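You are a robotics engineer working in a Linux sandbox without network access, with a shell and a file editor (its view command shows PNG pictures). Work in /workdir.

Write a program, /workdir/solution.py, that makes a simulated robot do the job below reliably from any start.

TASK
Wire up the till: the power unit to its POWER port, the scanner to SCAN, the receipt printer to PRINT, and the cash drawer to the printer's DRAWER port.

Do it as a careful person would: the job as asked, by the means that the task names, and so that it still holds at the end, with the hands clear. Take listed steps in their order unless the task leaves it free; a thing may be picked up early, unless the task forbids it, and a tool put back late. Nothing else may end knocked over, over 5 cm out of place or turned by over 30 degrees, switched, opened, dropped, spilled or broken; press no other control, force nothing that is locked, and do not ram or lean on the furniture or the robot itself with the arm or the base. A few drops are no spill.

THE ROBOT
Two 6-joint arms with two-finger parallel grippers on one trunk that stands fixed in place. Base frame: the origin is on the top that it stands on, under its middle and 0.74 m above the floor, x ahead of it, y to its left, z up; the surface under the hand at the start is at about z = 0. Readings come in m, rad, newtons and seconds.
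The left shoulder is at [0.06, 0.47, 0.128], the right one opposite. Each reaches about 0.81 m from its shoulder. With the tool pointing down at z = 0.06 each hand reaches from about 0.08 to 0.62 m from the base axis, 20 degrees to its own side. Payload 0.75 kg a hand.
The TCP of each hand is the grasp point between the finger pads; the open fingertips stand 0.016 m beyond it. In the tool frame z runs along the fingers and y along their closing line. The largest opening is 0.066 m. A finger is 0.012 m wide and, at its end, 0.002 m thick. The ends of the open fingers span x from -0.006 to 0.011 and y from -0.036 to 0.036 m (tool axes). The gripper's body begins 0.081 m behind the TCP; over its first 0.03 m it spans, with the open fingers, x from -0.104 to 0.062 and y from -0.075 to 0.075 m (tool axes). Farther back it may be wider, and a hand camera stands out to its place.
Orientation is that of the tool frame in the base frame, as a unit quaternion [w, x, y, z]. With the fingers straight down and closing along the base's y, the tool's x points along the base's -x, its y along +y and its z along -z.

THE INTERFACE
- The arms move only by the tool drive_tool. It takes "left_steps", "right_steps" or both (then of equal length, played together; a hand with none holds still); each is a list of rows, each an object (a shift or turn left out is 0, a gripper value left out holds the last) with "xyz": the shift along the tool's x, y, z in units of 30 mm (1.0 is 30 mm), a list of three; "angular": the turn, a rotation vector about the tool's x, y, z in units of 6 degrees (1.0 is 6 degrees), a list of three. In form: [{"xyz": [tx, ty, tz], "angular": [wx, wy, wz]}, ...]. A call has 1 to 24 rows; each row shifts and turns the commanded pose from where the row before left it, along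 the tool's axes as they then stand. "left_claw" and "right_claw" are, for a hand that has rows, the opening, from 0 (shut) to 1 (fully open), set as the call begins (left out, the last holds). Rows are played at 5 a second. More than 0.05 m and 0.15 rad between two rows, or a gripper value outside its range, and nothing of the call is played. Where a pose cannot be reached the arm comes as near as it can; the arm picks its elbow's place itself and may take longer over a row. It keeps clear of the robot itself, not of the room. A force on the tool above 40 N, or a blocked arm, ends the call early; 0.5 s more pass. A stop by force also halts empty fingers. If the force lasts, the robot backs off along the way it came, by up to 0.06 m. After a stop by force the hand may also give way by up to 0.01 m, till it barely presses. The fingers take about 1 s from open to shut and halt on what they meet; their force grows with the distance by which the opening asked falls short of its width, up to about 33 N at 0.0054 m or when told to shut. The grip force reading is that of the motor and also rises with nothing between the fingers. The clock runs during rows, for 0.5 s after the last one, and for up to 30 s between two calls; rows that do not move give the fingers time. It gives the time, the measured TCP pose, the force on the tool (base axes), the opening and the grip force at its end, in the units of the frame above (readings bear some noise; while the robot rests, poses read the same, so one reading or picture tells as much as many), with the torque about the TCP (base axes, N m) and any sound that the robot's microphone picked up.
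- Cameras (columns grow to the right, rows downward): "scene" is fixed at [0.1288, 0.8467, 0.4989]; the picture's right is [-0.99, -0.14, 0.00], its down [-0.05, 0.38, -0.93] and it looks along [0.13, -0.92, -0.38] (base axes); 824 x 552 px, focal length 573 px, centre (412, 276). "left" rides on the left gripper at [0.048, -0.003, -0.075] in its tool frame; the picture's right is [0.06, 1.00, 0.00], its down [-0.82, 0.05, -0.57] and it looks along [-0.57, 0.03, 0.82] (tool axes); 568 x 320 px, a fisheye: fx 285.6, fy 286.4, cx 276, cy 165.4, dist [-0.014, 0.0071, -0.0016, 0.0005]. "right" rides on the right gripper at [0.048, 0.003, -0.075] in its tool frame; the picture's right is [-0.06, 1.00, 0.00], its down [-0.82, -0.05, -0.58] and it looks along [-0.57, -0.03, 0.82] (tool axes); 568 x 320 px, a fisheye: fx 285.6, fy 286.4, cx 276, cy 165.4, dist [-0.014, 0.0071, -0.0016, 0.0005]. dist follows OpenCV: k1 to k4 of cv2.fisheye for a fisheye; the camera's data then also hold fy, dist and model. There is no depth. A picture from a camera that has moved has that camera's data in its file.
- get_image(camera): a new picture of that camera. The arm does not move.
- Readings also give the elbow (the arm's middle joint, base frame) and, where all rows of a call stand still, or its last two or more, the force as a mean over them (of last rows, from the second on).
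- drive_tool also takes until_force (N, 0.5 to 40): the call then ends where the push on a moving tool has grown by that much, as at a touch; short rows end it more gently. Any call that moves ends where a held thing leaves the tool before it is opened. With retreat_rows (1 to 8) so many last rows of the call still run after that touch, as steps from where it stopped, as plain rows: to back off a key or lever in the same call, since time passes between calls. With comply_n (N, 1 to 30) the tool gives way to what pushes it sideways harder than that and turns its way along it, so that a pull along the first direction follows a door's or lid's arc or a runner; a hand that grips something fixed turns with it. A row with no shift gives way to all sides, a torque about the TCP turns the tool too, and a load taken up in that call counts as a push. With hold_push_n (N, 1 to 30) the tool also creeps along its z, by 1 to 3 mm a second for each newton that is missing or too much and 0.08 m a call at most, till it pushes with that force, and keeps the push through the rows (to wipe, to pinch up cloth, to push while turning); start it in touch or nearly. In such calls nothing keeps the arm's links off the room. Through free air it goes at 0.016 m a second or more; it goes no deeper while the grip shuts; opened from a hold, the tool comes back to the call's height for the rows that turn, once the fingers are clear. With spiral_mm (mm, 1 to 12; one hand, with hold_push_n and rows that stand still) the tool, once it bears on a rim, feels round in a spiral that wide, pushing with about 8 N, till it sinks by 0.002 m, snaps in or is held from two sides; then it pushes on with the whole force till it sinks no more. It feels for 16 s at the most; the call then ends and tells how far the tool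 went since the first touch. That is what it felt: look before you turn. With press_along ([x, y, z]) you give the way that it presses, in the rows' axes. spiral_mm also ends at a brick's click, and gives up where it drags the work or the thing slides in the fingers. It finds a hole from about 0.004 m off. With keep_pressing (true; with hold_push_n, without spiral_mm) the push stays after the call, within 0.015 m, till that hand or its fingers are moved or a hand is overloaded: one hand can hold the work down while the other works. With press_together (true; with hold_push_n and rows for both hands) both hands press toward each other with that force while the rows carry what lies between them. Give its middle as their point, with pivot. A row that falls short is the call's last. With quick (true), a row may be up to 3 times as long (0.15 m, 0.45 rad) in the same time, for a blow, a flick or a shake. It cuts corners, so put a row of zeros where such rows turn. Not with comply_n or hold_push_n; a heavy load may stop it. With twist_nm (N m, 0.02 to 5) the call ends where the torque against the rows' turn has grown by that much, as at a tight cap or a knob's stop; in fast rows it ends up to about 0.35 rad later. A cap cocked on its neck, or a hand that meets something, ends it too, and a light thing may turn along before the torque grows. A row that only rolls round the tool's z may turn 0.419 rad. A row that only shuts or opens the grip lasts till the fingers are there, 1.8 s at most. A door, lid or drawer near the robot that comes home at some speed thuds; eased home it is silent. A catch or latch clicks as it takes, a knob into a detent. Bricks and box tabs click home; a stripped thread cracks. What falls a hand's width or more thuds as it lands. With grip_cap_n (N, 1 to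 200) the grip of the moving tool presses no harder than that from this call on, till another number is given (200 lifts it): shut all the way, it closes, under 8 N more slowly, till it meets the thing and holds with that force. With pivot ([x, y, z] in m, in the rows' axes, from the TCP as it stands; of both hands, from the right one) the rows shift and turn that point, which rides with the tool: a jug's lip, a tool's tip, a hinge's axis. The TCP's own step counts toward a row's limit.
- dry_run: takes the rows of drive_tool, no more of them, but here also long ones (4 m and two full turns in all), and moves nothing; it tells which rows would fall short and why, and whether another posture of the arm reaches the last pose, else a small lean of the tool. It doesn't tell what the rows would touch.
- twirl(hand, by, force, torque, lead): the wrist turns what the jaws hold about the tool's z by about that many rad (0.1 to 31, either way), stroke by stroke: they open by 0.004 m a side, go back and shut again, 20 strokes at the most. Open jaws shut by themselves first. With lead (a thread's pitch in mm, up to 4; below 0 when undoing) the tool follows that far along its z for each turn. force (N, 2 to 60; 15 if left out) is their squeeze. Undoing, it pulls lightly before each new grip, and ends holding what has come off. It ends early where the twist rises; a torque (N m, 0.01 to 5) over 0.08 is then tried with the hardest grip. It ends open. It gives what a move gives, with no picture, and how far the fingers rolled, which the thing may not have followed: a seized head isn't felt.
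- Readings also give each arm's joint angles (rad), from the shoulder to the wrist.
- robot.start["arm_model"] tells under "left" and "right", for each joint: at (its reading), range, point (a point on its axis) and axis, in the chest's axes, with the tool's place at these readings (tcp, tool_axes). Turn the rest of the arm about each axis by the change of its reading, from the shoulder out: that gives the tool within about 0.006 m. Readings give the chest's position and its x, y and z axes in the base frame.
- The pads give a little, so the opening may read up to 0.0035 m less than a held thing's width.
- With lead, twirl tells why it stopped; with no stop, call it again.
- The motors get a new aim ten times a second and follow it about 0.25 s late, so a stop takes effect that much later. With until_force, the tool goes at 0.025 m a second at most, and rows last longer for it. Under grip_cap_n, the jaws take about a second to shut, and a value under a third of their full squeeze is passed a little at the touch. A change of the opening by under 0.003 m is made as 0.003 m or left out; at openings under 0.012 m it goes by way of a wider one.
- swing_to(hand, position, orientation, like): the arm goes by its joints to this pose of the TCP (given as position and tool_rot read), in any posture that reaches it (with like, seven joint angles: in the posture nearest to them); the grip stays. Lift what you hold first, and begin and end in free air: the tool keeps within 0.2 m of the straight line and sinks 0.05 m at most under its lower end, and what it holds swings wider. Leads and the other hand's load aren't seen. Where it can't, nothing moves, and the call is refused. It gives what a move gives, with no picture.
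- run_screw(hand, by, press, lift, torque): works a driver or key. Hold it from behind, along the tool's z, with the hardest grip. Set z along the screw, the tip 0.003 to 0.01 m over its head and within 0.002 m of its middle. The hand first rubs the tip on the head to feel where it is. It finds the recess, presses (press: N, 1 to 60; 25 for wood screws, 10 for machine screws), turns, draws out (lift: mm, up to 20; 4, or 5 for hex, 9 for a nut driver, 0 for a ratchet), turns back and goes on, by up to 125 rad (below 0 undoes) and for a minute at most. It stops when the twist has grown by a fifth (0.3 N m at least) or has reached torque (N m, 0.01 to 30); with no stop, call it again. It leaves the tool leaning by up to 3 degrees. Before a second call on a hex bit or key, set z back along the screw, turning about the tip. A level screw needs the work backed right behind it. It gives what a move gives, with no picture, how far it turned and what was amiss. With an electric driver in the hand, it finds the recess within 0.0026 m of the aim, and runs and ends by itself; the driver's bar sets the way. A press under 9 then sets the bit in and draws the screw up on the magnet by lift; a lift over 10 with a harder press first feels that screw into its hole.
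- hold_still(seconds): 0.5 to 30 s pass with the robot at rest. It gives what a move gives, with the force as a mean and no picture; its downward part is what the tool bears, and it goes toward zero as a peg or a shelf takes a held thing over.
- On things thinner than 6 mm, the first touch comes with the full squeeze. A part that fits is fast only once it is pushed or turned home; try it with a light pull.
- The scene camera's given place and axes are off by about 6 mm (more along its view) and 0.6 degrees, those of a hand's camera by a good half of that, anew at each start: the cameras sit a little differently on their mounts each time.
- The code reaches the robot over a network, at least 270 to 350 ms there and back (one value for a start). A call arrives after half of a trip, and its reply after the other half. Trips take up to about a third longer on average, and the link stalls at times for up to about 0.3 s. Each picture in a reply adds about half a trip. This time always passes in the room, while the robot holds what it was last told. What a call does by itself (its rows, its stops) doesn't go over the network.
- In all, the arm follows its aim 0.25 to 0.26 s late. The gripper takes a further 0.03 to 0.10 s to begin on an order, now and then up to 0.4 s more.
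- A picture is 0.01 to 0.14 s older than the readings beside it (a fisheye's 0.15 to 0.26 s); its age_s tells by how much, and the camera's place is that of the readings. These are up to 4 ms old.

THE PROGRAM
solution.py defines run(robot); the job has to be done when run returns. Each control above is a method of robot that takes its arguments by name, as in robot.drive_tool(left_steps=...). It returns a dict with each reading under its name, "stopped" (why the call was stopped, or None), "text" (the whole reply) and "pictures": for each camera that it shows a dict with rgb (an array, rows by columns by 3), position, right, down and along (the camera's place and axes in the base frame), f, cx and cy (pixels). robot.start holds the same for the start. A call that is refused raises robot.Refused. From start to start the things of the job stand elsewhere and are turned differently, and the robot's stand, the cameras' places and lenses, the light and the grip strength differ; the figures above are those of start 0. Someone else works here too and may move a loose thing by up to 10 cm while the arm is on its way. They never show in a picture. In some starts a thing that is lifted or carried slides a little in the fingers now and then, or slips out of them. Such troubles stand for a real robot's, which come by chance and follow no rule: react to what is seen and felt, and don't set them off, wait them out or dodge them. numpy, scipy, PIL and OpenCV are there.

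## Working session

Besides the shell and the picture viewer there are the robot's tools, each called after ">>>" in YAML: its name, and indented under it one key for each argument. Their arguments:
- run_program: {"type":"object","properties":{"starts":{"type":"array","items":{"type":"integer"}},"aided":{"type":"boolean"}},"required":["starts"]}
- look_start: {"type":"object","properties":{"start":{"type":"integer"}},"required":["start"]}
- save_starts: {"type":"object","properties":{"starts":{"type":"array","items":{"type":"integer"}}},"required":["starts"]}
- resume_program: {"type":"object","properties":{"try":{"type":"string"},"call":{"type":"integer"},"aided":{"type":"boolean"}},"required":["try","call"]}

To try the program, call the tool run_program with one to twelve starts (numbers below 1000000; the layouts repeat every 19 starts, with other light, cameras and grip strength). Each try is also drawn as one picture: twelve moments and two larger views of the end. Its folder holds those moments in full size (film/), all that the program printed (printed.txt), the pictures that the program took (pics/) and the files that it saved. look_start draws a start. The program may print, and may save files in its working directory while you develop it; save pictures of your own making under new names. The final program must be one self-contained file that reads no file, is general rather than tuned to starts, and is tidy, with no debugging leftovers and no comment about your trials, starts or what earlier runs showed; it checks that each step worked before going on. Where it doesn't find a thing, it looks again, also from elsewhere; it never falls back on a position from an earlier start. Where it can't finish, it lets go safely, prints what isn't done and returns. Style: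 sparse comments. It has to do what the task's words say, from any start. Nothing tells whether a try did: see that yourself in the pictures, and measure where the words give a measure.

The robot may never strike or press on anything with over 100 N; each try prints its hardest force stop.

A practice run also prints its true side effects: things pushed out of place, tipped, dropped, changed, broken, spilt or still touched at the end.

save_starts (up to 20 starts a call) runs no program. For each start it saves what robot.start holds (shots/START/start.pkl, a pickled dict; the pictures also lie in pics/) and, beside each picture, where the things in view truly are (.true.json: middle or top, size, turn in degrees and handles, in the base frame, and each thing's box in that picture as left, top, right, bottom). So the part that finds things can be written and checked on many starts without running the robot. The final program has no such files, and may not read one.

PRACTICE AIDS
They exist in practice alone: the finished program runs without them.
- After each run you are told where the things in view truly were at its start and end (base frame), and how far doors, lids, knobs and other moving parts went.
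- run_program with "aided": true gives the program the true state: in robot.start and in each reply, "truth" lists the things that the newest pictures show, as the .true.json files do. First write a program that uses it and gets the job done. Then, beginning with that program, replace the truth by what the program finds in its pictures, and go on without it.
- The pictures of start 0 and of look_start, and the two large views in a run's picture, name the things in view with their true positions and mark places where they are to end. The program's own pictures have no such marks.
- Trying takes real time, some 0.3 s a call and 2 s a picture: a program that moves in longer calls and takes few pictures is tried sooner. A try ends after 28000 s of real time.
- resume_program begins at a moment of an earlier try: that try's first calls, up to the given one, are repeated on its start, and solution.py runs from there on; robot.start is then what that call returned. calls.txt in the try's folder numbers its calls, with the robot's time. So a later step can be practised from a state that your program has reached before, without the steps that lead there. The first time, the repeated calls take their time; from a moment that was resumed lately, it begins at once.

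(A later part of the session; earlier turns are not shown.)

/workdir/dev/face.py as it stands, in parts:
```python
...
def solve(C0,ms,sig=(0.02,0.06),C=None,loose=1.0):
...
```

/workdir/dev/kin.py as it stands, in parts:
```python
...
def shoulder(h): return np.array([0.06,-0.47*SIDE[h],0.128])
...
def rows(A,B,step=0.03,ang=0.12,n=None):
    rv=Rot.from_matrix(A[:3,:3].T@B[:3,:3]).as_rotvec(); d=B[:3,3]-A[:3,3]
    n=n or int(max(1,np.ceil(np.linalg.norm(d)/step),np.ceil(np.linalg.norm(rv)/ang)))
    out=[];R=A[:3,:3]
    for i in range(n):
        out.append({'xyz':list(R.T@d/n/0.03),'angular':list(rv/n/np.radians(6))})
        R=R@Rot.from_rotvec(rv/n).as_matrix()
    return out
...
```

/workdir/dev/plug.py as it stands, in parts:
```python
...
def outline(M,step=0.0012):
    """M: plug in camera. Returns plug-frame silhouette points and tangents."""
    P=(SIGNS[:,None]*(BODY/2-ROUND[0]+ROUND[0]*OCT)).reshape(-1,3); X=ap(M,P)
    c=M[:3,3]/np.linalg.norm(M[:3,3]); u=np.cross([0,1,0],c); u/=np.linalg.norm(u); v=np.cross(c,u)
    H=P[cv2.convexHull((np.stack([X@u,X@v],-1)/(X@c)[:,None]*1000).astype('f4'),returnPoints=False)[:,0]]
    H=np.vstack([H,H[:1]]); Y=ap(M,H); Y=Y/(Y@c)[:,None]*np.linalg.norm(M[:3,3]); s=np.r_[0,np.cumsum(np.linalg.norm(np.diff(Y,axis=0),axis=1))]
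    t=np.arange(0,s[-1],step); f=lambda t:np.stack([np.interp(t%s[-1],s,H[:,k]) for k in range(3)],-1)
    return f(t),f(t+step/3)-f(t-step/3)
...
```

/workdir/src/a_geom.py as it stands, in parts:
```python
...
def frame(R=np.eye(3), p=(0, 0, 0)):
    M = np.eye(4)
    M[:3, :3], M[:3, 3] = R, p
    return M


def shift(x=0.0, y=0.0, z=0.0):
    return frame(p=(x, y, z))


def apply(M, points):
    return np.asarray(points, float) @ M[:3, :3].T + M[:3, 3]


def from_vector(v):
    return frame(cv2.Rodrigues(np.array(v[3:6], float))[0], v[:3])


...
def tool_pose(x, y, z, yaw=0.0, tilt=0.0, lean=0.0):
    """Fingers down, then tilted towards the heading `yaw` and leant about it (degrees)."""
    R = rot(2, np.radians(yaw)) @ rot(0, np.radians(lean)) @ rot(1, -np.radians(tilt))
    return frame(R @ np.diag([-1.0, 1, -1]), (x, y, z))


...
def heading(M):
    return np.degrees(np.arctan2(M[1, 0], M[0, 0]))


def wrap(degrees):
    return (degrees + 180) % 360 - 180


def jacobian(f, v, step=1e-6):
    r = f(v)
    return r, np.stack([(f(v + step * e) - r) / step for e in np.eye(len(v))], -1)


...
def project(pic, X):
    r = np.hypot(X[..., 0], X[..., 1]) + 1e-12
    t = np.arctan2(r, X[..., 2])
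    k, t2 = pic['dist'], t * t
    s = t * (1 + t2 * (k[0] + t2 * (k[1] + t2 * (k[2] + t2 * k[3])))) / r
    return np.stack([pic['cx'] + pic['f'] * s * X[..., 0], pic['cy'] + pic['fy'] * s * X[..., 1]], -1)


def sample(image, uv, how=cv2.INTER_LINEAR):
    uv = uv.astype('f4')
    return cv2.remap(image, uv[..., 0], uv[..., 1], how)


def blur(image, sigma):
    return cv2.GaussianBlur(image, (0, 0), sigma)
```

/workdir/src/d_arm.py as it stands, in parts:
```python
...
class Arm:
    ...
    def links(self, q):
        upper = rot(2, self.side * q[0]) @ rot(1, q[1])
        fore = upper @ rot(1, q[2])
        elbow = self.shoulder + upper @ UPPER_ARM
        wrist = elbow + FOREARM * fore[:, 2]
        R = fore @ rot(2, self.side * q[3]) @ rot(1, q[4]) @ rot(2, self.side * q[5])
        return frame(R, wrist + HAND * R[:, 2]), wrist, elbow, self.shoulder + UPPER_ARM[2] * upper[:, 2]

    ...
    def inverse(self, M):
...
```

View /workdir/view/a.jpg

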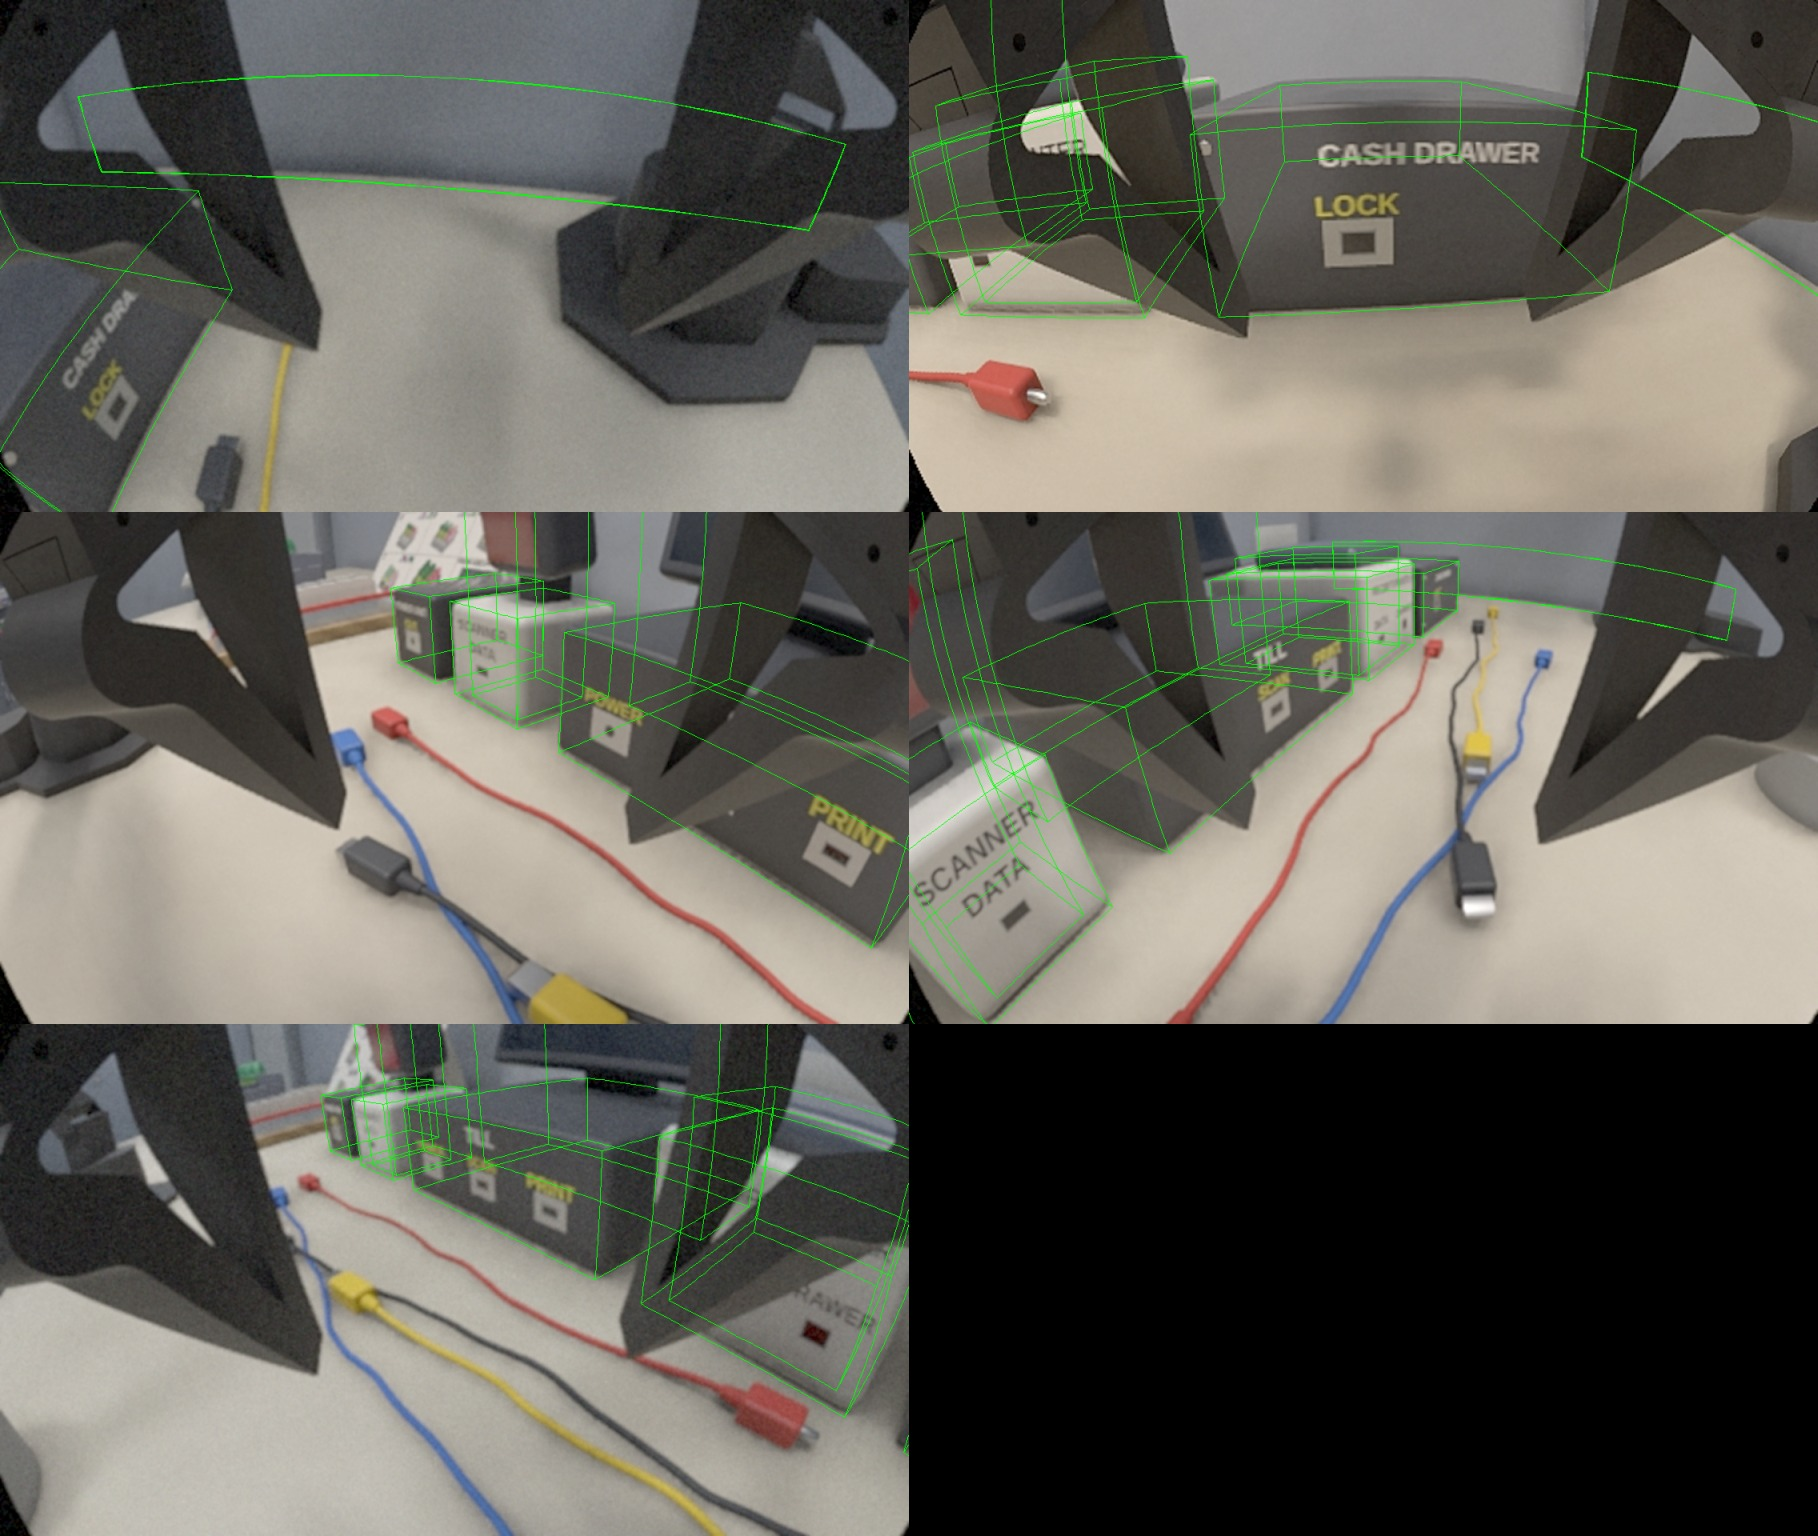

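```bash
cd /workdir; cat > solution.py <<'E'
import sys,pickle; sys.path.insert(0,'/workdir/dev')
for f in ('a_geom','b_face','d_arm'): exec(open(f'/workdir/src/{f}.py').read())
import kin
def run(R):
    arms={h:Arm(h,R.start) for h in ('left','right')}
    def move(h,*n,**k):
        a=arms[h]; M=tool_pose(*n); r=R.drive_tool(**{h+'_steps':kin.rows(a.aim,M,0.035,0.13)},**k); a.aim=M
    move('right',0.27,-0.35,0.3); rng=np.random.default_rng(1); out=[]; a=arms['left']
    for start,lo,hi,n in (((0.28,0.35,0.12,0,10),(0.04,0.22,0.012,-110,10),(0.28,0.50,0.07,110,50),450),((0.25,0.12,0.12,0,10),(0.03,-0.05,0.012,-110,10),(0.2,0.22,0.09,110,50),300)):
        move('left',*start); k=0
        while k<n:
            v=rng.uniform(lo,hi); M=tool_pose(*v); q=a.inverse(M)
            if q is None or np.any(q<JOINT_LOW) or np.any(q>JOINT_HIGH) or np.hypot(v[0]-0.06,v[1]-0.47)<0.1: continue
            k+=1; r=R.dry_run(left_steps=kin.rows(a.aim,M,n=1)); out.append((v,q,r['text'],[x for x in r]))
    pickle.dump(out,open('dry.pkl','wb'))
    for o in out[:3]: print(o[2][:400])
E
```

```text
(no output)
```

>>> run_program:
  starts: [0]
  aided: true

```text
start 0: the program ran to its end; ended at 255 s after 753 calls; force stops 0; side effects: none; picture: runs/009_start0/film.png
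truly, at the start (base frame, m): red lead middle [0.338, 0.09, 0.003]; red plug middle [0.338, 0.315, 0.008], turned 0.0 degrees; red plug middle [0.332, -0.134, 0.008], turned 176.0 degrees; yellow lead middle [0.334, -0.257, 0.003]; yellow plug middle [0.35, -0.033, 0.008], turned 3.0 degrees; yellow plug middle [0.309, -0.481, 0.008], turned 175.0 degrees; blue lead middle [0.259, -0.041, 0.003]; blue plug middle [0.224, 0.18, 0.008], turned 9.0 degrees; blue plug middle [0.295, -0.262, 0.008], turned -171.0 degrees; black lead middle [0.178, -0.15, 0.003]; black plug middle [0.15, 0.072, 0.008], turned 7.0 degrees; black plug middle [0.206, -0.372, 0.008], turned -173.0 degrees
truly, at the end (base frame, m): red lead middle [0.338, 0.09, 0.003]; red plug middle [0.338, 0.315, 0.008], turned 0.0 degrees; red plug middle [0.332, -0.134, 0.008], turned 176.0 degrees; yellow lead middle [0.334, -0.257, 0.003]; yellow plug middle [0.35, -0.033, 0.008], turned 3.0 degrees; yellow plug middle [0.309, -0.481, 0.008], turned 175.0 degrees; blue lead middle [0.259, -0.041, 0.003]; blue plug middle [0.224, 0.18, 0.008], turned 9.0 degrees; blue plug middle [0.295, -0.262, 0.008], turned -171.0 degrees; black lead middle [0.178, -0.15, 0.003]; black plug middle [0.15, 0.072, 0.008], turned 7.0 degrees; black plug middle [0.206, -0.372, 0.008], turned -173.0 degrees
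left hand would fall short: row 1 (row 1: the arm would meet the robot's body; short by 0.097 m and 0.803 rad; no clear posture reaches the last pose from here)
every row is in reach
every row is in reach
```

```bash
cd /workdir; cat > dev/t8.py <<'E'
import pickle,sys,re,collections; sys.path.insert(0,'dev')
for f in ('a_geom','b_face','d_arm'): exec(open(f'/workdir/src/{f}.py').read())
np.set_printoptions(suppress=True,precision=3,linewidth=190)
D=pickle.load(open('runs/009_start0/dry.pkl','rb')); a=Arm('left',pickle.load(open('shots/0/start.pkl','rb')))
print(collections.Counter(re.sub(r'[\d.]+','#',d[2])[:170] for d in D))
H=np.vstack([PALM]+[(FINGER+[0,0.033,0])*[1,s,1] for s in(1,-1)]+[[(0,0,z) for z in (-0.12,-0.16,-0.2)]])
im=np.full((800,1500,3),255,'u1')
for i,(v,q,t,_) in enumerate(D):
    M,w,e,top=a.links(q); P=apply(M,H); ok='every row' in t; c=(0,160,0) if ok else (0,0,255) if 'body' in t else (255,0,0)
    if i<450:
        low=P[P[:,2]<0.15]; rb=np.hypot(*(low[:,:2]-a.shoulder[:2]).T).min(); d=norm(w-a.shoulder)
        cv2.circle(im,(int(rb*2500),int(800-d*2000)),3,c,-1)
    else:
        rb=np.hypot(*P[P[:,2]<0.13,:2].T).min(); cv2.circle(im,(int(750+rb*2500),int(800-(w[0]+0.15)*2000)),3,c,-1)
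for k in range(0,1500,125): im[::6,k]=0
for k in range(0,800,100): im[k,::6]=0
cv2.imwrite('view/a.jpg',im)
E
python3 dev/t8.py
```

```text
Counter({'every row is in reach': 537, "left hand would fall short: row # (row #: the arm would meet the robot's body; short by # m and # rad; no clear posture reaches the last pose from here)": 117, "left hand would fall short: row # (row #: the arm would meet the robot's body; short by # m and # rad; no clear posture reaches the last pose from here; it does with the ": 90, "left hand would fall short: row # (row #: the arm would meet the robot's body; short by # m and # rad; another posture of the arm reaches the last pose)": 3, 'left hand would fall short: row # (row #: joint # at its end (# is at the shoulder); short by # m and # rad; another posture of the arm reaches the last pose)': 2, "left hand would fall short: row # (row #: the arm can't take that pose from this posture; short by # m and # rad; another posture of the arm reaches the last pose)": 1})
```

View /workdir/view/a.jpg

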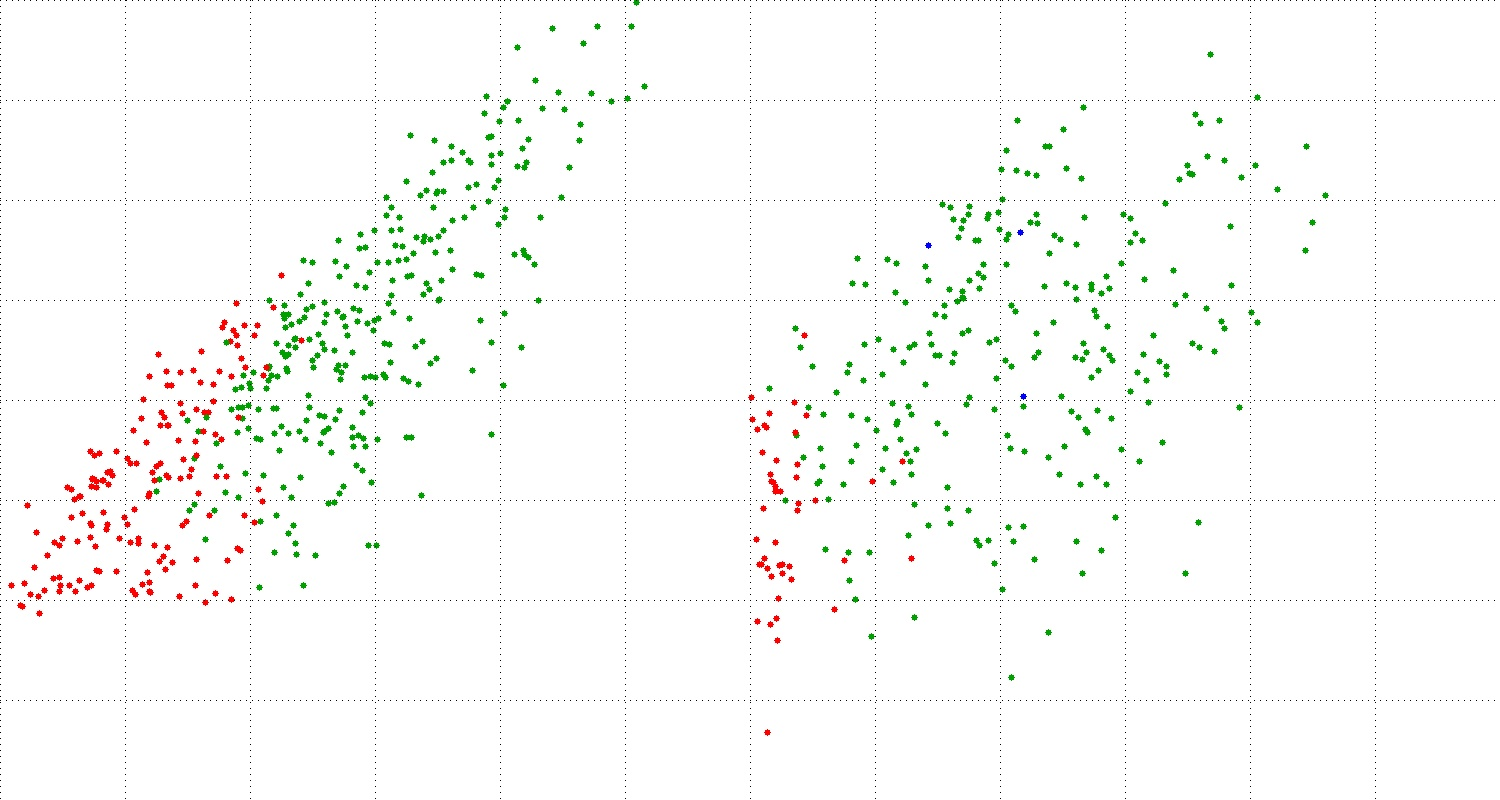

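```bash
cd /workdir; cat > dev/t9.py <<'E'
import pickle,sys,re,collections; sys.path.insert(0,'dev')
for f in ('a_geom','b_face','d_arm'): exec(open(f'/workdir/src/{f}.py').read())
np.set_printoptions(suppress=True,precision=3,linewidth=190)
D=pickle.load(open('runs/009_start0/dry.pkl','rb')); a=Arm('left',pickle.load(open('shots/0/start.pkl','rb')))
W=[(x,y,z) for z in (-0.13,-0.16,-0.2) for x in (-0.03,0.03) for y in (-0.03,0.03)]
H=np.vstack([PALM]+[(FINGER+[0,0.033,0])*[1,s,1] for s in(1,-1)]+[W])
def seg(P,A,B):
    t=np.clip((P-A)@(B-A)/((B-A)@(B-A)),0,1); return norm(P-A-t[:,None]*(B-A),axis=1).min()
F=[];Y=[];G=[]
for i,(v,q,t,_) in enumerate(D):
    if 'body' not in t and 'every' not in t: continue
    M,w,e,top=a.links(q); P=apply(M,H); S=a.shoulder
    if i<450:
        F.append([seg(P,S*[1,1,0],S),seg(P,S,top),seg(P[P[:,2]<0.06],S*[1,1,0],S*[1,1,0.1]) if (P[:,2]<0.06).any() else 1,'every' in t,i])
    else: G.append((np.vstack([P,np.linspace(w,e,8)]),'every' in t,v))
F=np.array(F); ok=F[:,3]>0; res=[]
for r in itertools.product(np.arange(0.07,0.13,0.004),np.arange(0.04,0.13,0.004),np.arange(0.09,0.17,0.005)):
    p=np.all(F[:,:3]>r,1); res.append((3*np.sum(p&~ok)+np.sum(~p&ok),np.sum(p&~ok),np.sum(~p&ok),np.array(r)))
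res.sort(key=lambda x:x[0]); print(res[:4]); print(min((r for r in res if r[1]==0),key=lambda r:r[2]))
r=res[0][3]
for f in F[np.all(F[:,:3]>r,1)&~ok]: print(f,D[int(f[4])][0])
ok=np.array([g[1] for g in G]); res=[]
for x0,dx,dy in itertools.product((-0.04,-0.02,0),np.arange(-0.3,0.3,0.05),(-0.05,0,0.05)):
    d=np.array([seg(g[0],np.array([x0,0,0]),np.array([x0+dx,dy,0.5])) for g in G]); r=d[~ok].max(); res.append((np.sum(d[ok]<r),r,x0,dx,dy))
print(np.array(sorted(res)[:4]),ok.sum())
E
python3 dev/t9.py
```

```text
[(np.int64(40), np.int64(10), np.int64(10), array([0.07 , 0.076, 0.125])), (np.int64(40), np.int64(10), np.int64(10), array([0.074, 0.076, 0.125])), (np.int64(41), np.int64(9), np.int64(14), array([0.07 , 0.08 , 0.125])), (np.int64(41), np.int64(9), np.int64(14), array([0.074, 0.08 , 0.125]))]
(np.int64(60), np.int64(0), np.int64(60), array([0.106, 0.04 , 0.14 ]))
[ 0.084  0.084  0.131  0.    49.   ] [ 0.156  0.325  0.048 -0.339 11.478]
[ 0.097  0.096  0.133  0.    67.   ] [  0.257   0.473   0.018 -27.191  28.256]
[  0.095   0.095   0.156   0.    116.   ] [  0.099   0.281   0.031 -82.414  28.848]
[  0.105   0.107   0.137   0.    146.   ] [ 0.232  0.404  0.014 -4.066 17.44 ]
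[  0.121   0.123   0.137   0.    221.   ] [ 0.053  0.275  0.016 -9.475 47.6  ]
[  0.098   0.099   0.163   0.    230.   ] [  0.046   0.282   0.049 -80.961  26.828]
[  0.08    0.08    0.145   0.    243.   ] [  0.174   0.324   0.051 -15.115  30.573]
[  0.087   0.087   0.13    0.    262.   ] [  0.157   0.347   0.044 -30.538  12.333]
[  0.09    0.09    0.128   0.    277.   ] [  0.226   0.333   0.02  -73.057  48.115]
[  0.104   0.112   0.141   0.    298.   ] [  0.198   0.35    0.018 -26.633  15.434]
[[ 7.     0.066  0.    -0.3    0.   ]
 [ 8.     0.068  0.    -0.3   -0.05 ]
 [ 8.     0.082 -0.02  -0.3   -0.05 ]
 [ 9.     0.057  0.    -0.2   -0.05 ]] 250
```

```bash
cd /workdir; cat > src/c_plug.py <<'E'
# ---------------------------------------------------------------- plugs
# Plug frame: origin in the middle of the body, x towards the tip, z up.
BODY, ROUNDING = np.array([0.030, 0.017, 0.015]), 0.003
TIP = {'red': 0.010, 'blue': 0.010, 'black': 0.010, 'yellow': 0.014}
LYING = BODY[2] / 2
HULL = np.array([np.array(corner) * (BODY / 2 - ROUNDING + ROUNDING * (rot(2, a) @ rot(1, -b))[:, 0])
                 for corner in itertools.product((1, -1), repeat=3)
                 for a, b in itertools.product(np.linspace(0, np.pi / 2, 5), repeat=2)])


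def likeness(rgb, colour):
    """From 0 to 1, in a picture balanced so that the counter is grey at 170."""
    r, g, b = np.moveaxis(rgb + 4.0, -1, 0)
    total = r + g + b
    if colour == 'red':
        return np.clip(((r - np.maximum(g, b)) / total - 0.05) / 0.13, 0, 1)
    if colour == 'yellow':
        return np.clip(((np.minimum(r, g) - b) / total - 0.06) / 0.11, 0, 1)
    if colour == 'blue':
        return np.clip(((b - r) / total - 0.09) / 0.13, 0, 1)
    return np.clip((130 - total / 3) / 50, 0, 1) * np.clip(2.5 - np.ptp(rgb, axis=-1) / (total / 3 + 30) / 0.2, 0, 1)


def finger_outline(side, gap):
    """Corners of a finger as the hand's camera sees it, in tool axes."""
    corners = np.array([(-22.4, 5.3, -45), (-0.6, -0.7, 15), (9.5, -0.6, 15), (20.9, 25.3, -42)]) / 1000
    return (corners + [0, gap / 2, 0]) * [1, side, 1]


def finger_mask(pic, camera_in_tool, gap):
    mask = np.zeros(pic['gray'].shape, 'u1')
    for side in (1, -1):
        corners = np.vstack([finger_outline(side, gap), (0.03, side * (gap / 2 + 0.04), -0.06), (-0.04, side * 0.1, -0.1)])
        border = np.vstack([np.linspace(a, b, 12) for a, b in zip(corners, np.roll(corners, 1, 0))])
        cv2.fillPoly(mask, [project(pic, apply(inv(camera_in_tool), border)).round().astype('i4')], 1)
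    return cv2.dilate(mask, np.ones((5, 5), 'u1'))


def with_normals(pic, M, points, tangents):
    uv = project(pic, apply(M, points))
    t = project(pic, apply(M, points + 0.05 * tangents)) - uv
    return uv, t[:, ::-1] * [1, -1] / (norm(t, axis=1, keepdims=True) + 1e-12)


def plug_outline(pic, M, step=0.0012):
    """Points on the silhouette of a plug at M in the camera's frame, their pixels and outward normals."""
    distance = norm(M[:3, 3])
    view = M[:3, 3] / distance
    across = np.cross([0, 1, 0], view)
    X = apply(M, HULL)
    flat = X @ np.c_[across, np.cross(view, across)] / norm(across) / (X @ view)[:, None] * distance
    ring = cv2.convexHull(flat.astype('f4'), returnPoints=False)[:, 0]
    ring = np.r_[ring, ring[0]]
    length = np.r_[0, np.cumsum(norm(np.diff(flat[ring], axis=0), axis=1))]
    before, points, after = (np.stack([np.interp((np.arange(0, length[-1], step) + d) % length[-1], length, v)
                                       for v in HULL[ring].T], -1) for d in (-step / 3, 0, step / 3))
    uv, normals = with_normals(pic, M, points, after - before)
    normals *= np.sign(((uv - uv.mean(0)) * normals).sum(1))[:, None]
    stem = project(pic, apply(M, np.outer(np.linspace(-0.014, -0.045, 14), [1, 0, 0])))
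    keep = norm(uv[:, None] - stem, axis=-1).min(1) > 0.0048 * pic['f'] / distance
    keep &= (sample(pic['free'], uv[None], cv2.INTER_NEAREST)[0] > 0)
    return points[keep], uv[keep], normals[keep]


def find_edges(image, uv, normals, reach, colour):
    """Where the colour ends along each normal, and how surely."""
    t = np.arange(-reach - 3, reach + 3.01, 0.5)
    along = normals[:, ::-1] * [-1, 1]
    profile = sum(sample(image, (uv + k * along)[:, None] + t[:, None] * normals[:, None]) for k in (-1, 0, 1)) / 3
    like = likeness(profile, colour)
    score = (norm(profile[:, 8:-4] - profile[:, 4:-8], axis=-1) * like[:, 2:-10]
             * np.clip(like[:, 2:-10] - like[:, 10:-2], 0, 1) * np.exp(-0.5 * (t[6:-6] / (reach + 1)) ** 2))
    i, k = np.arange(len(uv)), score.argmax(1)
    window = profile[i[:, None], k[:, None] + np.arange(2, 11)]
    step = window[:, 0] - window[:, -1]
    contrast = norm(step, axis=1)
    inside = np.clip(np.einsum('nkc,nc->nk', window - window[:, -1:], step) / (contrast[:, None] ** 2 + 1e-6), 0, 1)
    edges = uv + (t[k + 2] + 0.5 * (inside.sum(1) - 0.5))[:, None] * normals
    return edges, (score[i, k] > 5) * np.clip(contrast / 50, 0, 1)


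def fit_outline(pic, guess, sigma, outline, colour, reaches):
    """Moves a thing (pose in the camera's frame) onto its edges: (pose, length of the outline that fits, share)."""
    prior, v = np.array(sigma, float) ** -2, np.zeros(6)
    for reach in reaches:
        points, uv, normals = outline(pic, guess @ from_vector(v))
        if len(points) < 8:
            return guess, 0, 0.0
        edges, sure = find_edges(pic['balanced'], uv, normals, reach, colour)

        def misses(v):
            return ((project(pic, apply(guess @ from_vector(v), points)) - edges) * normals).sum(1)

        for _ in range(3):
            r, J = jacobian(misses, v)
            w = sure / (1 + (r / (0.3 * reach)) ** 2) ** 2 / (0.4 * reach) ** 2
            v = v - np.linalg.solve(J.T * w @ J + np.diag(prior), J.T * w @ r + prior * v)
    good = (abs(misses(v)) < 1) & (sure > 0.2)
    return guess @ from_vector(v), int(good.sum()), good.mean()


def from_above(pic, xs, ys, z):
    """Pixels of a level grid, and which of them the camera sees well."""
    X, Y = np.meshgrid(xs, ys, indexing='ij')
    points = np.stack([X, Y, np.full_like(X, z)], -1)
    uv = project(pic, apply(inv(pic['camera']), points))
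    distance = norm(points - pic['camera'][:3, 3], axis=-1)
    return uv, (sample(pic['free'], uv, cv2.INTER_NEAREST) > 0) & (distance < min(0.5, 2.6 * pic['camera'][2, 3]))


def best_heading(pic, like, place):
    """The lying plug near `place` whose body and strain relief cover the colour best: (overlap, pose)."""
    to_camera = inv(pic['camera'])
    centre = apply(to_camera, place)
    pixel = norm(centre) / pic['f']
    half = int(0.036 / pixel)
    corner = project(pic, centre).round() - half
    grid = corner + np.stack(np.meshgrid(*[np.arange(2 * half + 1)] * 2), -1)
    seen, free = sample(like, grid, cv2.INTER_NEAREST), sample(pic['free'], grid, cv2.INTER_NEAREST)
    tries = []
    for angle in np.radians(np.arange(0, 360, 10)):
        M = frame(rot(2, angle), place)
        body, stem = np.zeros((2,) + seen.shape, 'u1')
        hull, line = ((16 * (project(pic, apply(to_camera @ M, p)) - corner)).astype('i4')
                      for p in (HULL[::6], [(-0.016, 0, 0), (-0.030, 0, 0)]))
        cv2.fillConvexPoly(body, cv2.convexHull(hull), 1, 8, 4)
        cv2.polylines(stem, [line], False, 1, max(1, round(0.004 / pixel)), 8, 4)
        wide = int(0.004 / pixel) * 2 + 1
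        rim = cv2.dilate(body, np.ones((wide, wide), 'u1')) > (body | stem)
        inside, tail, outside = (np.sum(seen * free * part) / (np.sum(free * part) + 3) for part in (body, stem > body, rim))
        tries.append((inside + 0.4 * tail - outside, M))
    return max(tries, key=lambda t: t[0])


def fit_lying(pic, colour, guess):
    """The pose of a plug lying about at `guess`, and the share of its outline that fits."""
    M, count, share = fit_outline(pic, inv(pic['camera']) @ guess, (0.006, 0.006, 0.002, 0.03, 0.05, 0.25),
                                  plug_outline, colour, (5, 3, 2, 2))
    return pic['camera'] @ M, share * min(1, count / 35)


def find_plugs(pic, colour, front):
    """The plugs of a colour that lie in view before the devices: (pose, share of the outline that fits)."""
    xs, ys = np.arange(-0.06, front, 0.0015), np.arange(-0.6, 0.6, 0.0015)
    like = likeness(pic['balanced'], colour).astype('f4')
    uv, seen = from_above(pic, xs, ys, LYING)
    depth = 0.0015 * cv2.distanceTransform(((sample(like, uv) > 0.5) & seen).astype('u1'), cv2.DIST_L2, 5)
    count, labels, stats, middles = cv2.connectedComponentsWithStats((depth > 0.0062).astype('u1'))
    plugs = []
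    for k in range(1, count):
        if depth[labels == k].max() > 0.018 or stats[k, 2:4].max() > 34:
            continue
        place = (xs[0] + 0.0015 * middles[k, 1], ys[0] + 0.0015 * middles[k, 0], LYING)
        overlap, guess = best_heading(pic, like, place)
        if overlap > 0.7:
            plugs.append(fit_lying(pic, colour, guess) + (overlap,))
    return plugs


E
cat > dev/t10.py <<'E'
import pickle,sys,time; sys.path.insert(0,'dev')
for f in ('a_geom','b_face','c_plug','d_arm'): exec(open(f'/workdir/src/{f}.py').read())
np.set_printoptions(suppress=True,precision=1,linewidth=190)
OUT=pickle.load(open('dev/obs.pkl','rb')); ROW={'008_start15':(0.381,0.075),'008_start3':(0.281,0.076),'008_start13':(0.383,0.075),'008_start4':(0.381,0.026)}
good=[];bad=[];t0=time.time()
for run,D in OUT.items():
    arms={h:Arm(h,D['start']) for h in ('left','right')}
    T=[t for o in D['obs'] for t in o['truth'] if 'plug' in t['name']]
    for i,o in enumerate(D['obs']):
        if not o['fit'] or o['fit'][2]<18: continue
        pic=o['pic']; pic['camera']=shift(*ROW[run],0.032)@o['fit'][0]; pic['free']=1-finger_mask(pic,arms[o['h']].mount,0.066)
        uv,seen=from_above(pic,np.arange(0.05,ROW[run][0]-0.01,0.01),np.arange(-0.4,0.4,0.01),0); px=sample(pic['rgb'],uv)[seen].astype('f4'); b=px.sum(1)
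        white=np.median(px[b>=np.median(b)],0); pic['balanced']=blur(pic['rgb']*(170/white).astype('f4'),0.6)
        for c in TIP:
            for M,share,ov in find_plugs(pic,c,ROW[run][0]-0.004):
                t=min((t for t in T if t['name'].startswith(c)),key=lambda t:norm(M[:2,3]-t['centre'][:2])); e=1000*(M[:3,3]-t['centre']); a=wrap(heading(M)-90-t['yaw'])
                d=norm(M[:3,3]-pic['camera'][:3,3])
                (good if norm(e)<12 and abs(a)<20 else bad).append((run,i,c,e,round(a),round(share,2),round(float(ov),2),round(d,2)))
print(time.time()-t0,len(good),len(bad))
for b in bad: print(*b)
for c in TIP:
    G=np.array([[*g[3],g[4],100*g[5],100*g[6]] for g in good if g[2]==c]); print(c,len(G),np.median(abs(G),0),np.percentile(abs(G),10,0),abs(G).max(0))
E
python3 dev/t10.py
```

```text
12.89523959159851 158 134
008_start15 0 black [-14.1 238.6  -0.4] 123 0.34 1.16 0.32
008_start15 0 black [ 15.3 -76.8  -0.7] 157 0.23 0.72 0.23
008_start15 2 blue [ 0.5 12.2 -0. ] -1 0.06 0.79 0.23
008_start15 2 black [-37.5 181.5  -0.5] 142 0.0 1.09 0.2
008_start15 2 black [-25.  208.7  -0.7] 150 0.04 1.05 0.19
008_start15 2 black [128.  101.    0.4] -71 0.19 0.76 0.3
008_start15 3 black [136.  -93.   -0.1] -2 0.0 1.14 0.2
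008_start15 4 black [113.4 220.9  -0.6] 158 0.0 0.85 0.23
008_start15 5 black [136.5  44.   -0.5] -21 0.0 0.72 0.26
008_start15 6 black [ 78.4 406.6   0.1] 102 0.42 1.02 0.26
008_start15 7 black [ 3.8 -0.9 -0.4] 149 0.32 0.77 0.2
008_start15 7 black [135.2 -24.3  -0.5] -5 0.06 0.7 0.27
008_start15 8 black [ -4.7 -77.2  -0.5] -24 0.09 0.94 0.24
008_start15 8 black [   1.5 -103.    -0.5] 149 0.0 0.81 0.25
008_start15 8 black [ -0.1 -92.5  -0.5] 149 0.0 0.79 0.24
008_start15 8 black [ -1.9 -88.5  -0.6] 151 0.0 0.74 0.24
008_start15 8 black [   2.9 -108.9   -0.5] 149 0.0 0.71 0.25
008_start15 8 black [107.5 111.9  -0.3] 86 0.41 0.86 0.28
008_start15 8 black [111.9 113.3  -0.3] -94 0.42 0.8 0.28
008_start15 8 black [129.3 118.7  -0.2] 86 0.4 0.73 0.29
008_start15 9 black [-205.3   -1.8    0.1] -167 0.33 1.01 0.26
008_start15 9 black [ 4.9 93.8 -0.9] -32 0.36 0.83 0.28
008_start15 9 black [ 5.9 98.4 -1. ] -32 0.37 0.82 0.29
008_start15 9 black [  7.7 106.8  -0.6] -33 0.36 0.86 0.29
008_start15 9 black [  9.  113.1  -0.3] -33 0.35 0.81 0.3
008_start15 9 black [ 11.4 124.8  -0.3] -33 0.31 0.8 0.31
008_start15 9 black [ 16.4 149.7  -0.9] -32 0.36 0.79 0.33
008_start15 9 black [ 22.6 180.   -0.7] -32 0.3 0.77 0.36
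008_start15 9 black [126.  -53.4  -0.5] 58 0.08 1.03 0.24
008_start15 11 red [-3.8 -0.8  0.6] 167 0.39 0.7 0.36
008_start15 11 black [-106.7  138.3   -0.3] 140 0.36 1.18 0.32
008_start15 12 black [-47.9  66.4   0.1] 156 0.43 0.98 0.22
008_start15 13 black [-41.4 178.   -0.7] -25 0.38 0.93 0.2
008_start15 13 black [-39.8 183.8  -0.6] -25 0.37 0.93 0.2
008_start15 13 black [-33.9 203.4  -0.5] 155 0.41 0.98 0.19
008_start15 13 black [108.2  74.6  -0.2] 108 0.29 0.99 0.27
008_start15 13 black [ 137.3 -105.9   -0.4] 109 0.27 1.01 0.21
008_start15 14 red [-1.2 14.9 -1.2] -1 0.13 0.81 0.17
008_start15 14 black [ 132.3 -184.4   -0.7] 133 0.26 1.09 0.19
008_start15 15 yellow [-7.1 20.5 -0.8] 13 0.08 0.77 0.25
008_start15 16 black [  52.7 -100.9    0. ] -81 0.08 0.7 0.21
008_start15 17 black [  46.3 -187.1    0.2] 109 0.36 0.95 0.27
008_start15 19 black [-128.4   52.4   -0.1] 116 0.4 0.95 0.38
008_start3 0 black [127.7 274.   -0.3] 156 0.37 1.2 0.31
008_start3 2 black [159.5 141.3  -0.3] 144 0.29 0.99 0.28
008_start3 3 black [ 204.3 -103.6    0.1] 20 0.01 0.73 0.24
008_start3 4 black [200.6 147.2  -0.5] 177 0.0 0.7 0.21
008_start3 5 black [201.1 336.2  -0.6] 36 0.03 0.74 0.22
008_start3 6 black [87.6 50.2 -0.4] 169 0.16 0.78 0.27
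008_start3 6 black [ 96.3 415.7   0.1] 140 0.39 0.84 0.24
008_start3 7 red [ 6.1 -5.5 -0.6] -25 0.0 0.77 0.21
008_start3 11 blue [-3.3 -4.8  0. ] 179 0.34 0.86 0.35
008_start3 11 black [ 42.7 181.6  -0.4] 171 0.34 1.14 0.32
008_start3 13 black [ 117.  -209.    -0.5] 178 0.0 1.04 0.2
008_start3 13 black [ 121.9 -187.9   -0.5] -2 0.0 1.18 0.19
008_start3 13 black [159.4 113.7   0. ] 138 0.29 1.02 0.25
008_start3 14 black [260.2 148.7  -0.5] -152 0.0 1.09 0.21
008_start3 14 black [ 198.6 -135.8   -0.5] 158 0.0 0.98 0.19
008_start3 14 black [202.3 -35.7   0.2] -171 0.01 0.71 0.25
008_start3 15 black [ 146.9 -184.7   -0. ] 8 0.07 0.83 0.19
008_start3 15 black [ 148.7 -201.4   -0.5] 77 0.0 0.79 0.19
008_start3 16 black [138.3 -81.2   0. ] -128 0.32 0.91 0.17
008_start3 16 black [260.3 -49.1  -0.5] -152 0.0 0.86 0.21
008_start3 16 black [262.2 112.9  -0.5] -22 0.0 0.92 0.2
008_start3 17 black [ 103.6 -141.3   -0.1] 139 0.4 1.05 0.27
008_start3 17 black [244.9 139.7  -0.5] -174 0.01 0.78 0.24
008_start3 20 black [77.3  7.6 -1.2] -1 0.37 0.74 0.34
008_start3 20 black [ 192.9 -196.7   -0.5] 88 0.0 0.99 0.24
008_start13 0 black [-63.1 291.4  -0.4] 144 0.43 1.2 0.3
008_start13 1 black [124.6 170.   -0.5] -176 0.0 0.79 0.28
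008_start13 2 black [  64.  -209.5   -0.5] 164 0.0 0.95 0.24
008_start13 2 black [ 80.7 173.5   0. ] 132 0.29 1.09 0.27
008_start13 4 black [ 68.5 357.5  -0.5] 14 0.0 1.09 0.24
008_start13 8 black [ 26.7 515.2  -0.3] 78 0.65 0.73 0.46
008_start13 8 black [ 22.  248.   -0.5] 4 0.0 0.7 0.26
008_start13 9 black [-186.    51.4    0. ] -146 0.38 0.89 0.24
008_start13 11 black [-110.   237.8   -0.4] 160 0.36 1.18 0.32
008_start13 11 black [ 120.2 -114.4   -0.5] 30 0.06 0.71 0.31
008_start13 12 black [-63.1 151.5   0.1] 176 0.41 0.96 0.22
008_start13 13 black [122.6 195.3   0.2] 128 0.22 0.84 0.3
008_start13 15 red [ 2.8  3.3 -3.7] -170 0.32 0.77 0.19
008_start13 17 red [ 4.1  8.  -4.4] 174 0.33 0.93 0.27
008_start13 17 black [-147.5  -43.6    0. ] -168 0.29 0.91 0.25
008_start13 17 black [ 47.5 -94.9  -0.1] 129 0.36 0.99 0.28
008_start13 17 black [ 0.6  3.  -0.2] 179 0.44 0.89 0.24
008_start13 17 black [ 78.6 174.8  -0.3] -133 0.12 0.75 0.25
008_start13 18 yellow [-0.8 17.2  0.2] -176 0.18 0.71 0.31
008_start13 19 black [-186.4   -6.1    0.3] -140 0.54 1.07 0.34
008_start13 19 black [-118.8   85.8   -0.1] 137 0.43 1.09 0.34
008_start13 20 black [-197.  -123.4    0.1] -150 0.35 1.01 0.24
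008_start4 0 black [ 34.5 179.2  -0.4] 162 0.43 1.19 0.31
008_start4 0 black [215.5  30.8  -0.5] 161 0.0 0.82 0.32
008_start4 1 black [198.3 -11.2  -0.5] -169 0.0 0.79 0.27
008_start4 2 black [234.8 109.4  -0.6] 0 0.4 0.74 0.19
008_start4 2 black [156.4 -10.5  -0.2] 150 0.25 1.07 0.26
008_start4 2 black [165.2  -0.3   0.1] -30 0.24 0.87 0.28
008_start4 4 black [151.  171.   -0.5] 21 0.0 1.08 0.23
008_start4 6 black [-2.2 -4.6 -1.4] 179 0.39 0.99 0.22
008_start4 6 black [129.5 323.3  -0. ] 132 0.06 0.96 0.26
008_start4 6 black [137.  325.   -0.4] 103 0.01 0.86 0.26
008_start4 6 black [213.1 156.9  -0.5] 141 0.0 1.08 0.24
008_start4 7 black [211.2 -53.7  -0.5] 121 0.0 1.02 0.24
008_start4 7 black [215.7 116.2  -0.2] 63 0.03 0.79 0.22
008_start4 8 black [88.3 42.6 -0.5] -169 0.0 0.83 0.24
008_start4 9 black [-105.1 -132.4    0.1] -127 0.35 0.85 0.23
008_start4 9 black [ -3.2 -15.3  -0.6] -165 0.15 0.77 0.27
008_start4 10 black [-225.3  100.3    0.1] -129 0.32 0.81 0.38
008_start4 11 black [-41.5  91.6  -0.4] 176 0.33 1.16 0.33
008_start4 11 black [-1.2  4.7  0.3] -179 0.97 0.8 0.26
008_start4 11 black [ 219.9 -246.5    0.2] 45 0.39 0.8 0.33
008_start4 13 black [176.9  -1.6  -0.4] 144 0.31 0.96 0.28
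008_start4 13 black [288.9  84.7  -1.1] 52 0.23 0.83 0.25
008_start4 14 black [ 214.6 -263.5   -0.5] 171 0.0 1.02 0.2
008_start4 14 black [ 215.  -166.9   -0.5] 11 0.0 0.71 0.26
008_start4 15 black [240.5 152.   -0.5] -159 0.0 0.91 0.21
008_start4 15 black [254.7 123.3  -0.2] 21 0.03 0.8 0.2
008_start4 17 black [200.4 171.4  -0.1] -34 0.36 0.98 0.27
008_start4 17 black [ 263.8 -176.7   -0.7] 57 0.38 0.77 0.27
008_start4 19 blue [-2.9 12.2 -1. ] 0 0.24 0.87 0.27
008_start4 19 black [-57.4 -55.   -0.1] 155 0.35 1.05 0.38
008_start4 19 black [167.3 169.3  -0.1] -3 0.7 0.85 0.23
008_start4 19 black [167.4 169.7  -0.5] -3 0.73 0.83 0.23
008_start4 19 black [217.5  -6.1  -0.3] -101 0.43 0.91 0.25
008_start4 19 black [226.6  -9.8  -0.4] 79 0.41 0.91 0.25
008_start4 19 black [231.6 -11.8  -0.4] 80 0.44 0.87 0.26
008_start4 19 black [234.5 -13.   -0.4] 80 0.44 0.88 0.26
008_start4 19 black [236.8 -13.9  -0.5] 80 0.41 0.9 0.26
008_start4 19 black [245.1 -17.2  -0.3] 79 0.4 0.88 0.26
008_start4 19 black [251.3 -19.7  -0.4] -101 0.41 0.85 0.27
008_start4 19 black [256.2 -21.8  -0.5] 79 0.37 0.85 0.27
008_start4 19 black [263.4 -24.7  -0.4] 80 0.4 0.85 0.28
008_start4 19 black [268.2 -26.7  -0.4] 79 0.37 0.87 0.28
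008_start4 19 black [285.1 -33.7  -0.6] 79 0.32 0.78 0.29
008_start4 20 black [-31.9 150.7  -0.1] 46 0.36 1.04 0.26
red 53 [  1.4   1.    0.9   1.   97.  115. ] [ 0.3  0.2  0.1  0.  84.2 95.6] [  5.2   6.5   4.1   7.  100.  124. ]
blue 47 [  1.2   2.1   0.7   0.   98.  113. ] [ 0.2  0.5  0.2  0.  66.6 96.2] [  2.9   9.2   1.7   2.  100.  127. ]
black 23 [  1.5   1.6   1.    1.   85.  100. ] [ 0.5  0.6  0.4  0.  71.2 90.2] [  3.9  11.    2.3   3.  100.  114. ]
yellow 35 [  0.9   1.2   1.1   1.   98.  112. ] [ 0.2  0.2  0.4  0.  56.2 95.6] [  2.5  10.    3.2   8.  100.  127. ]
```

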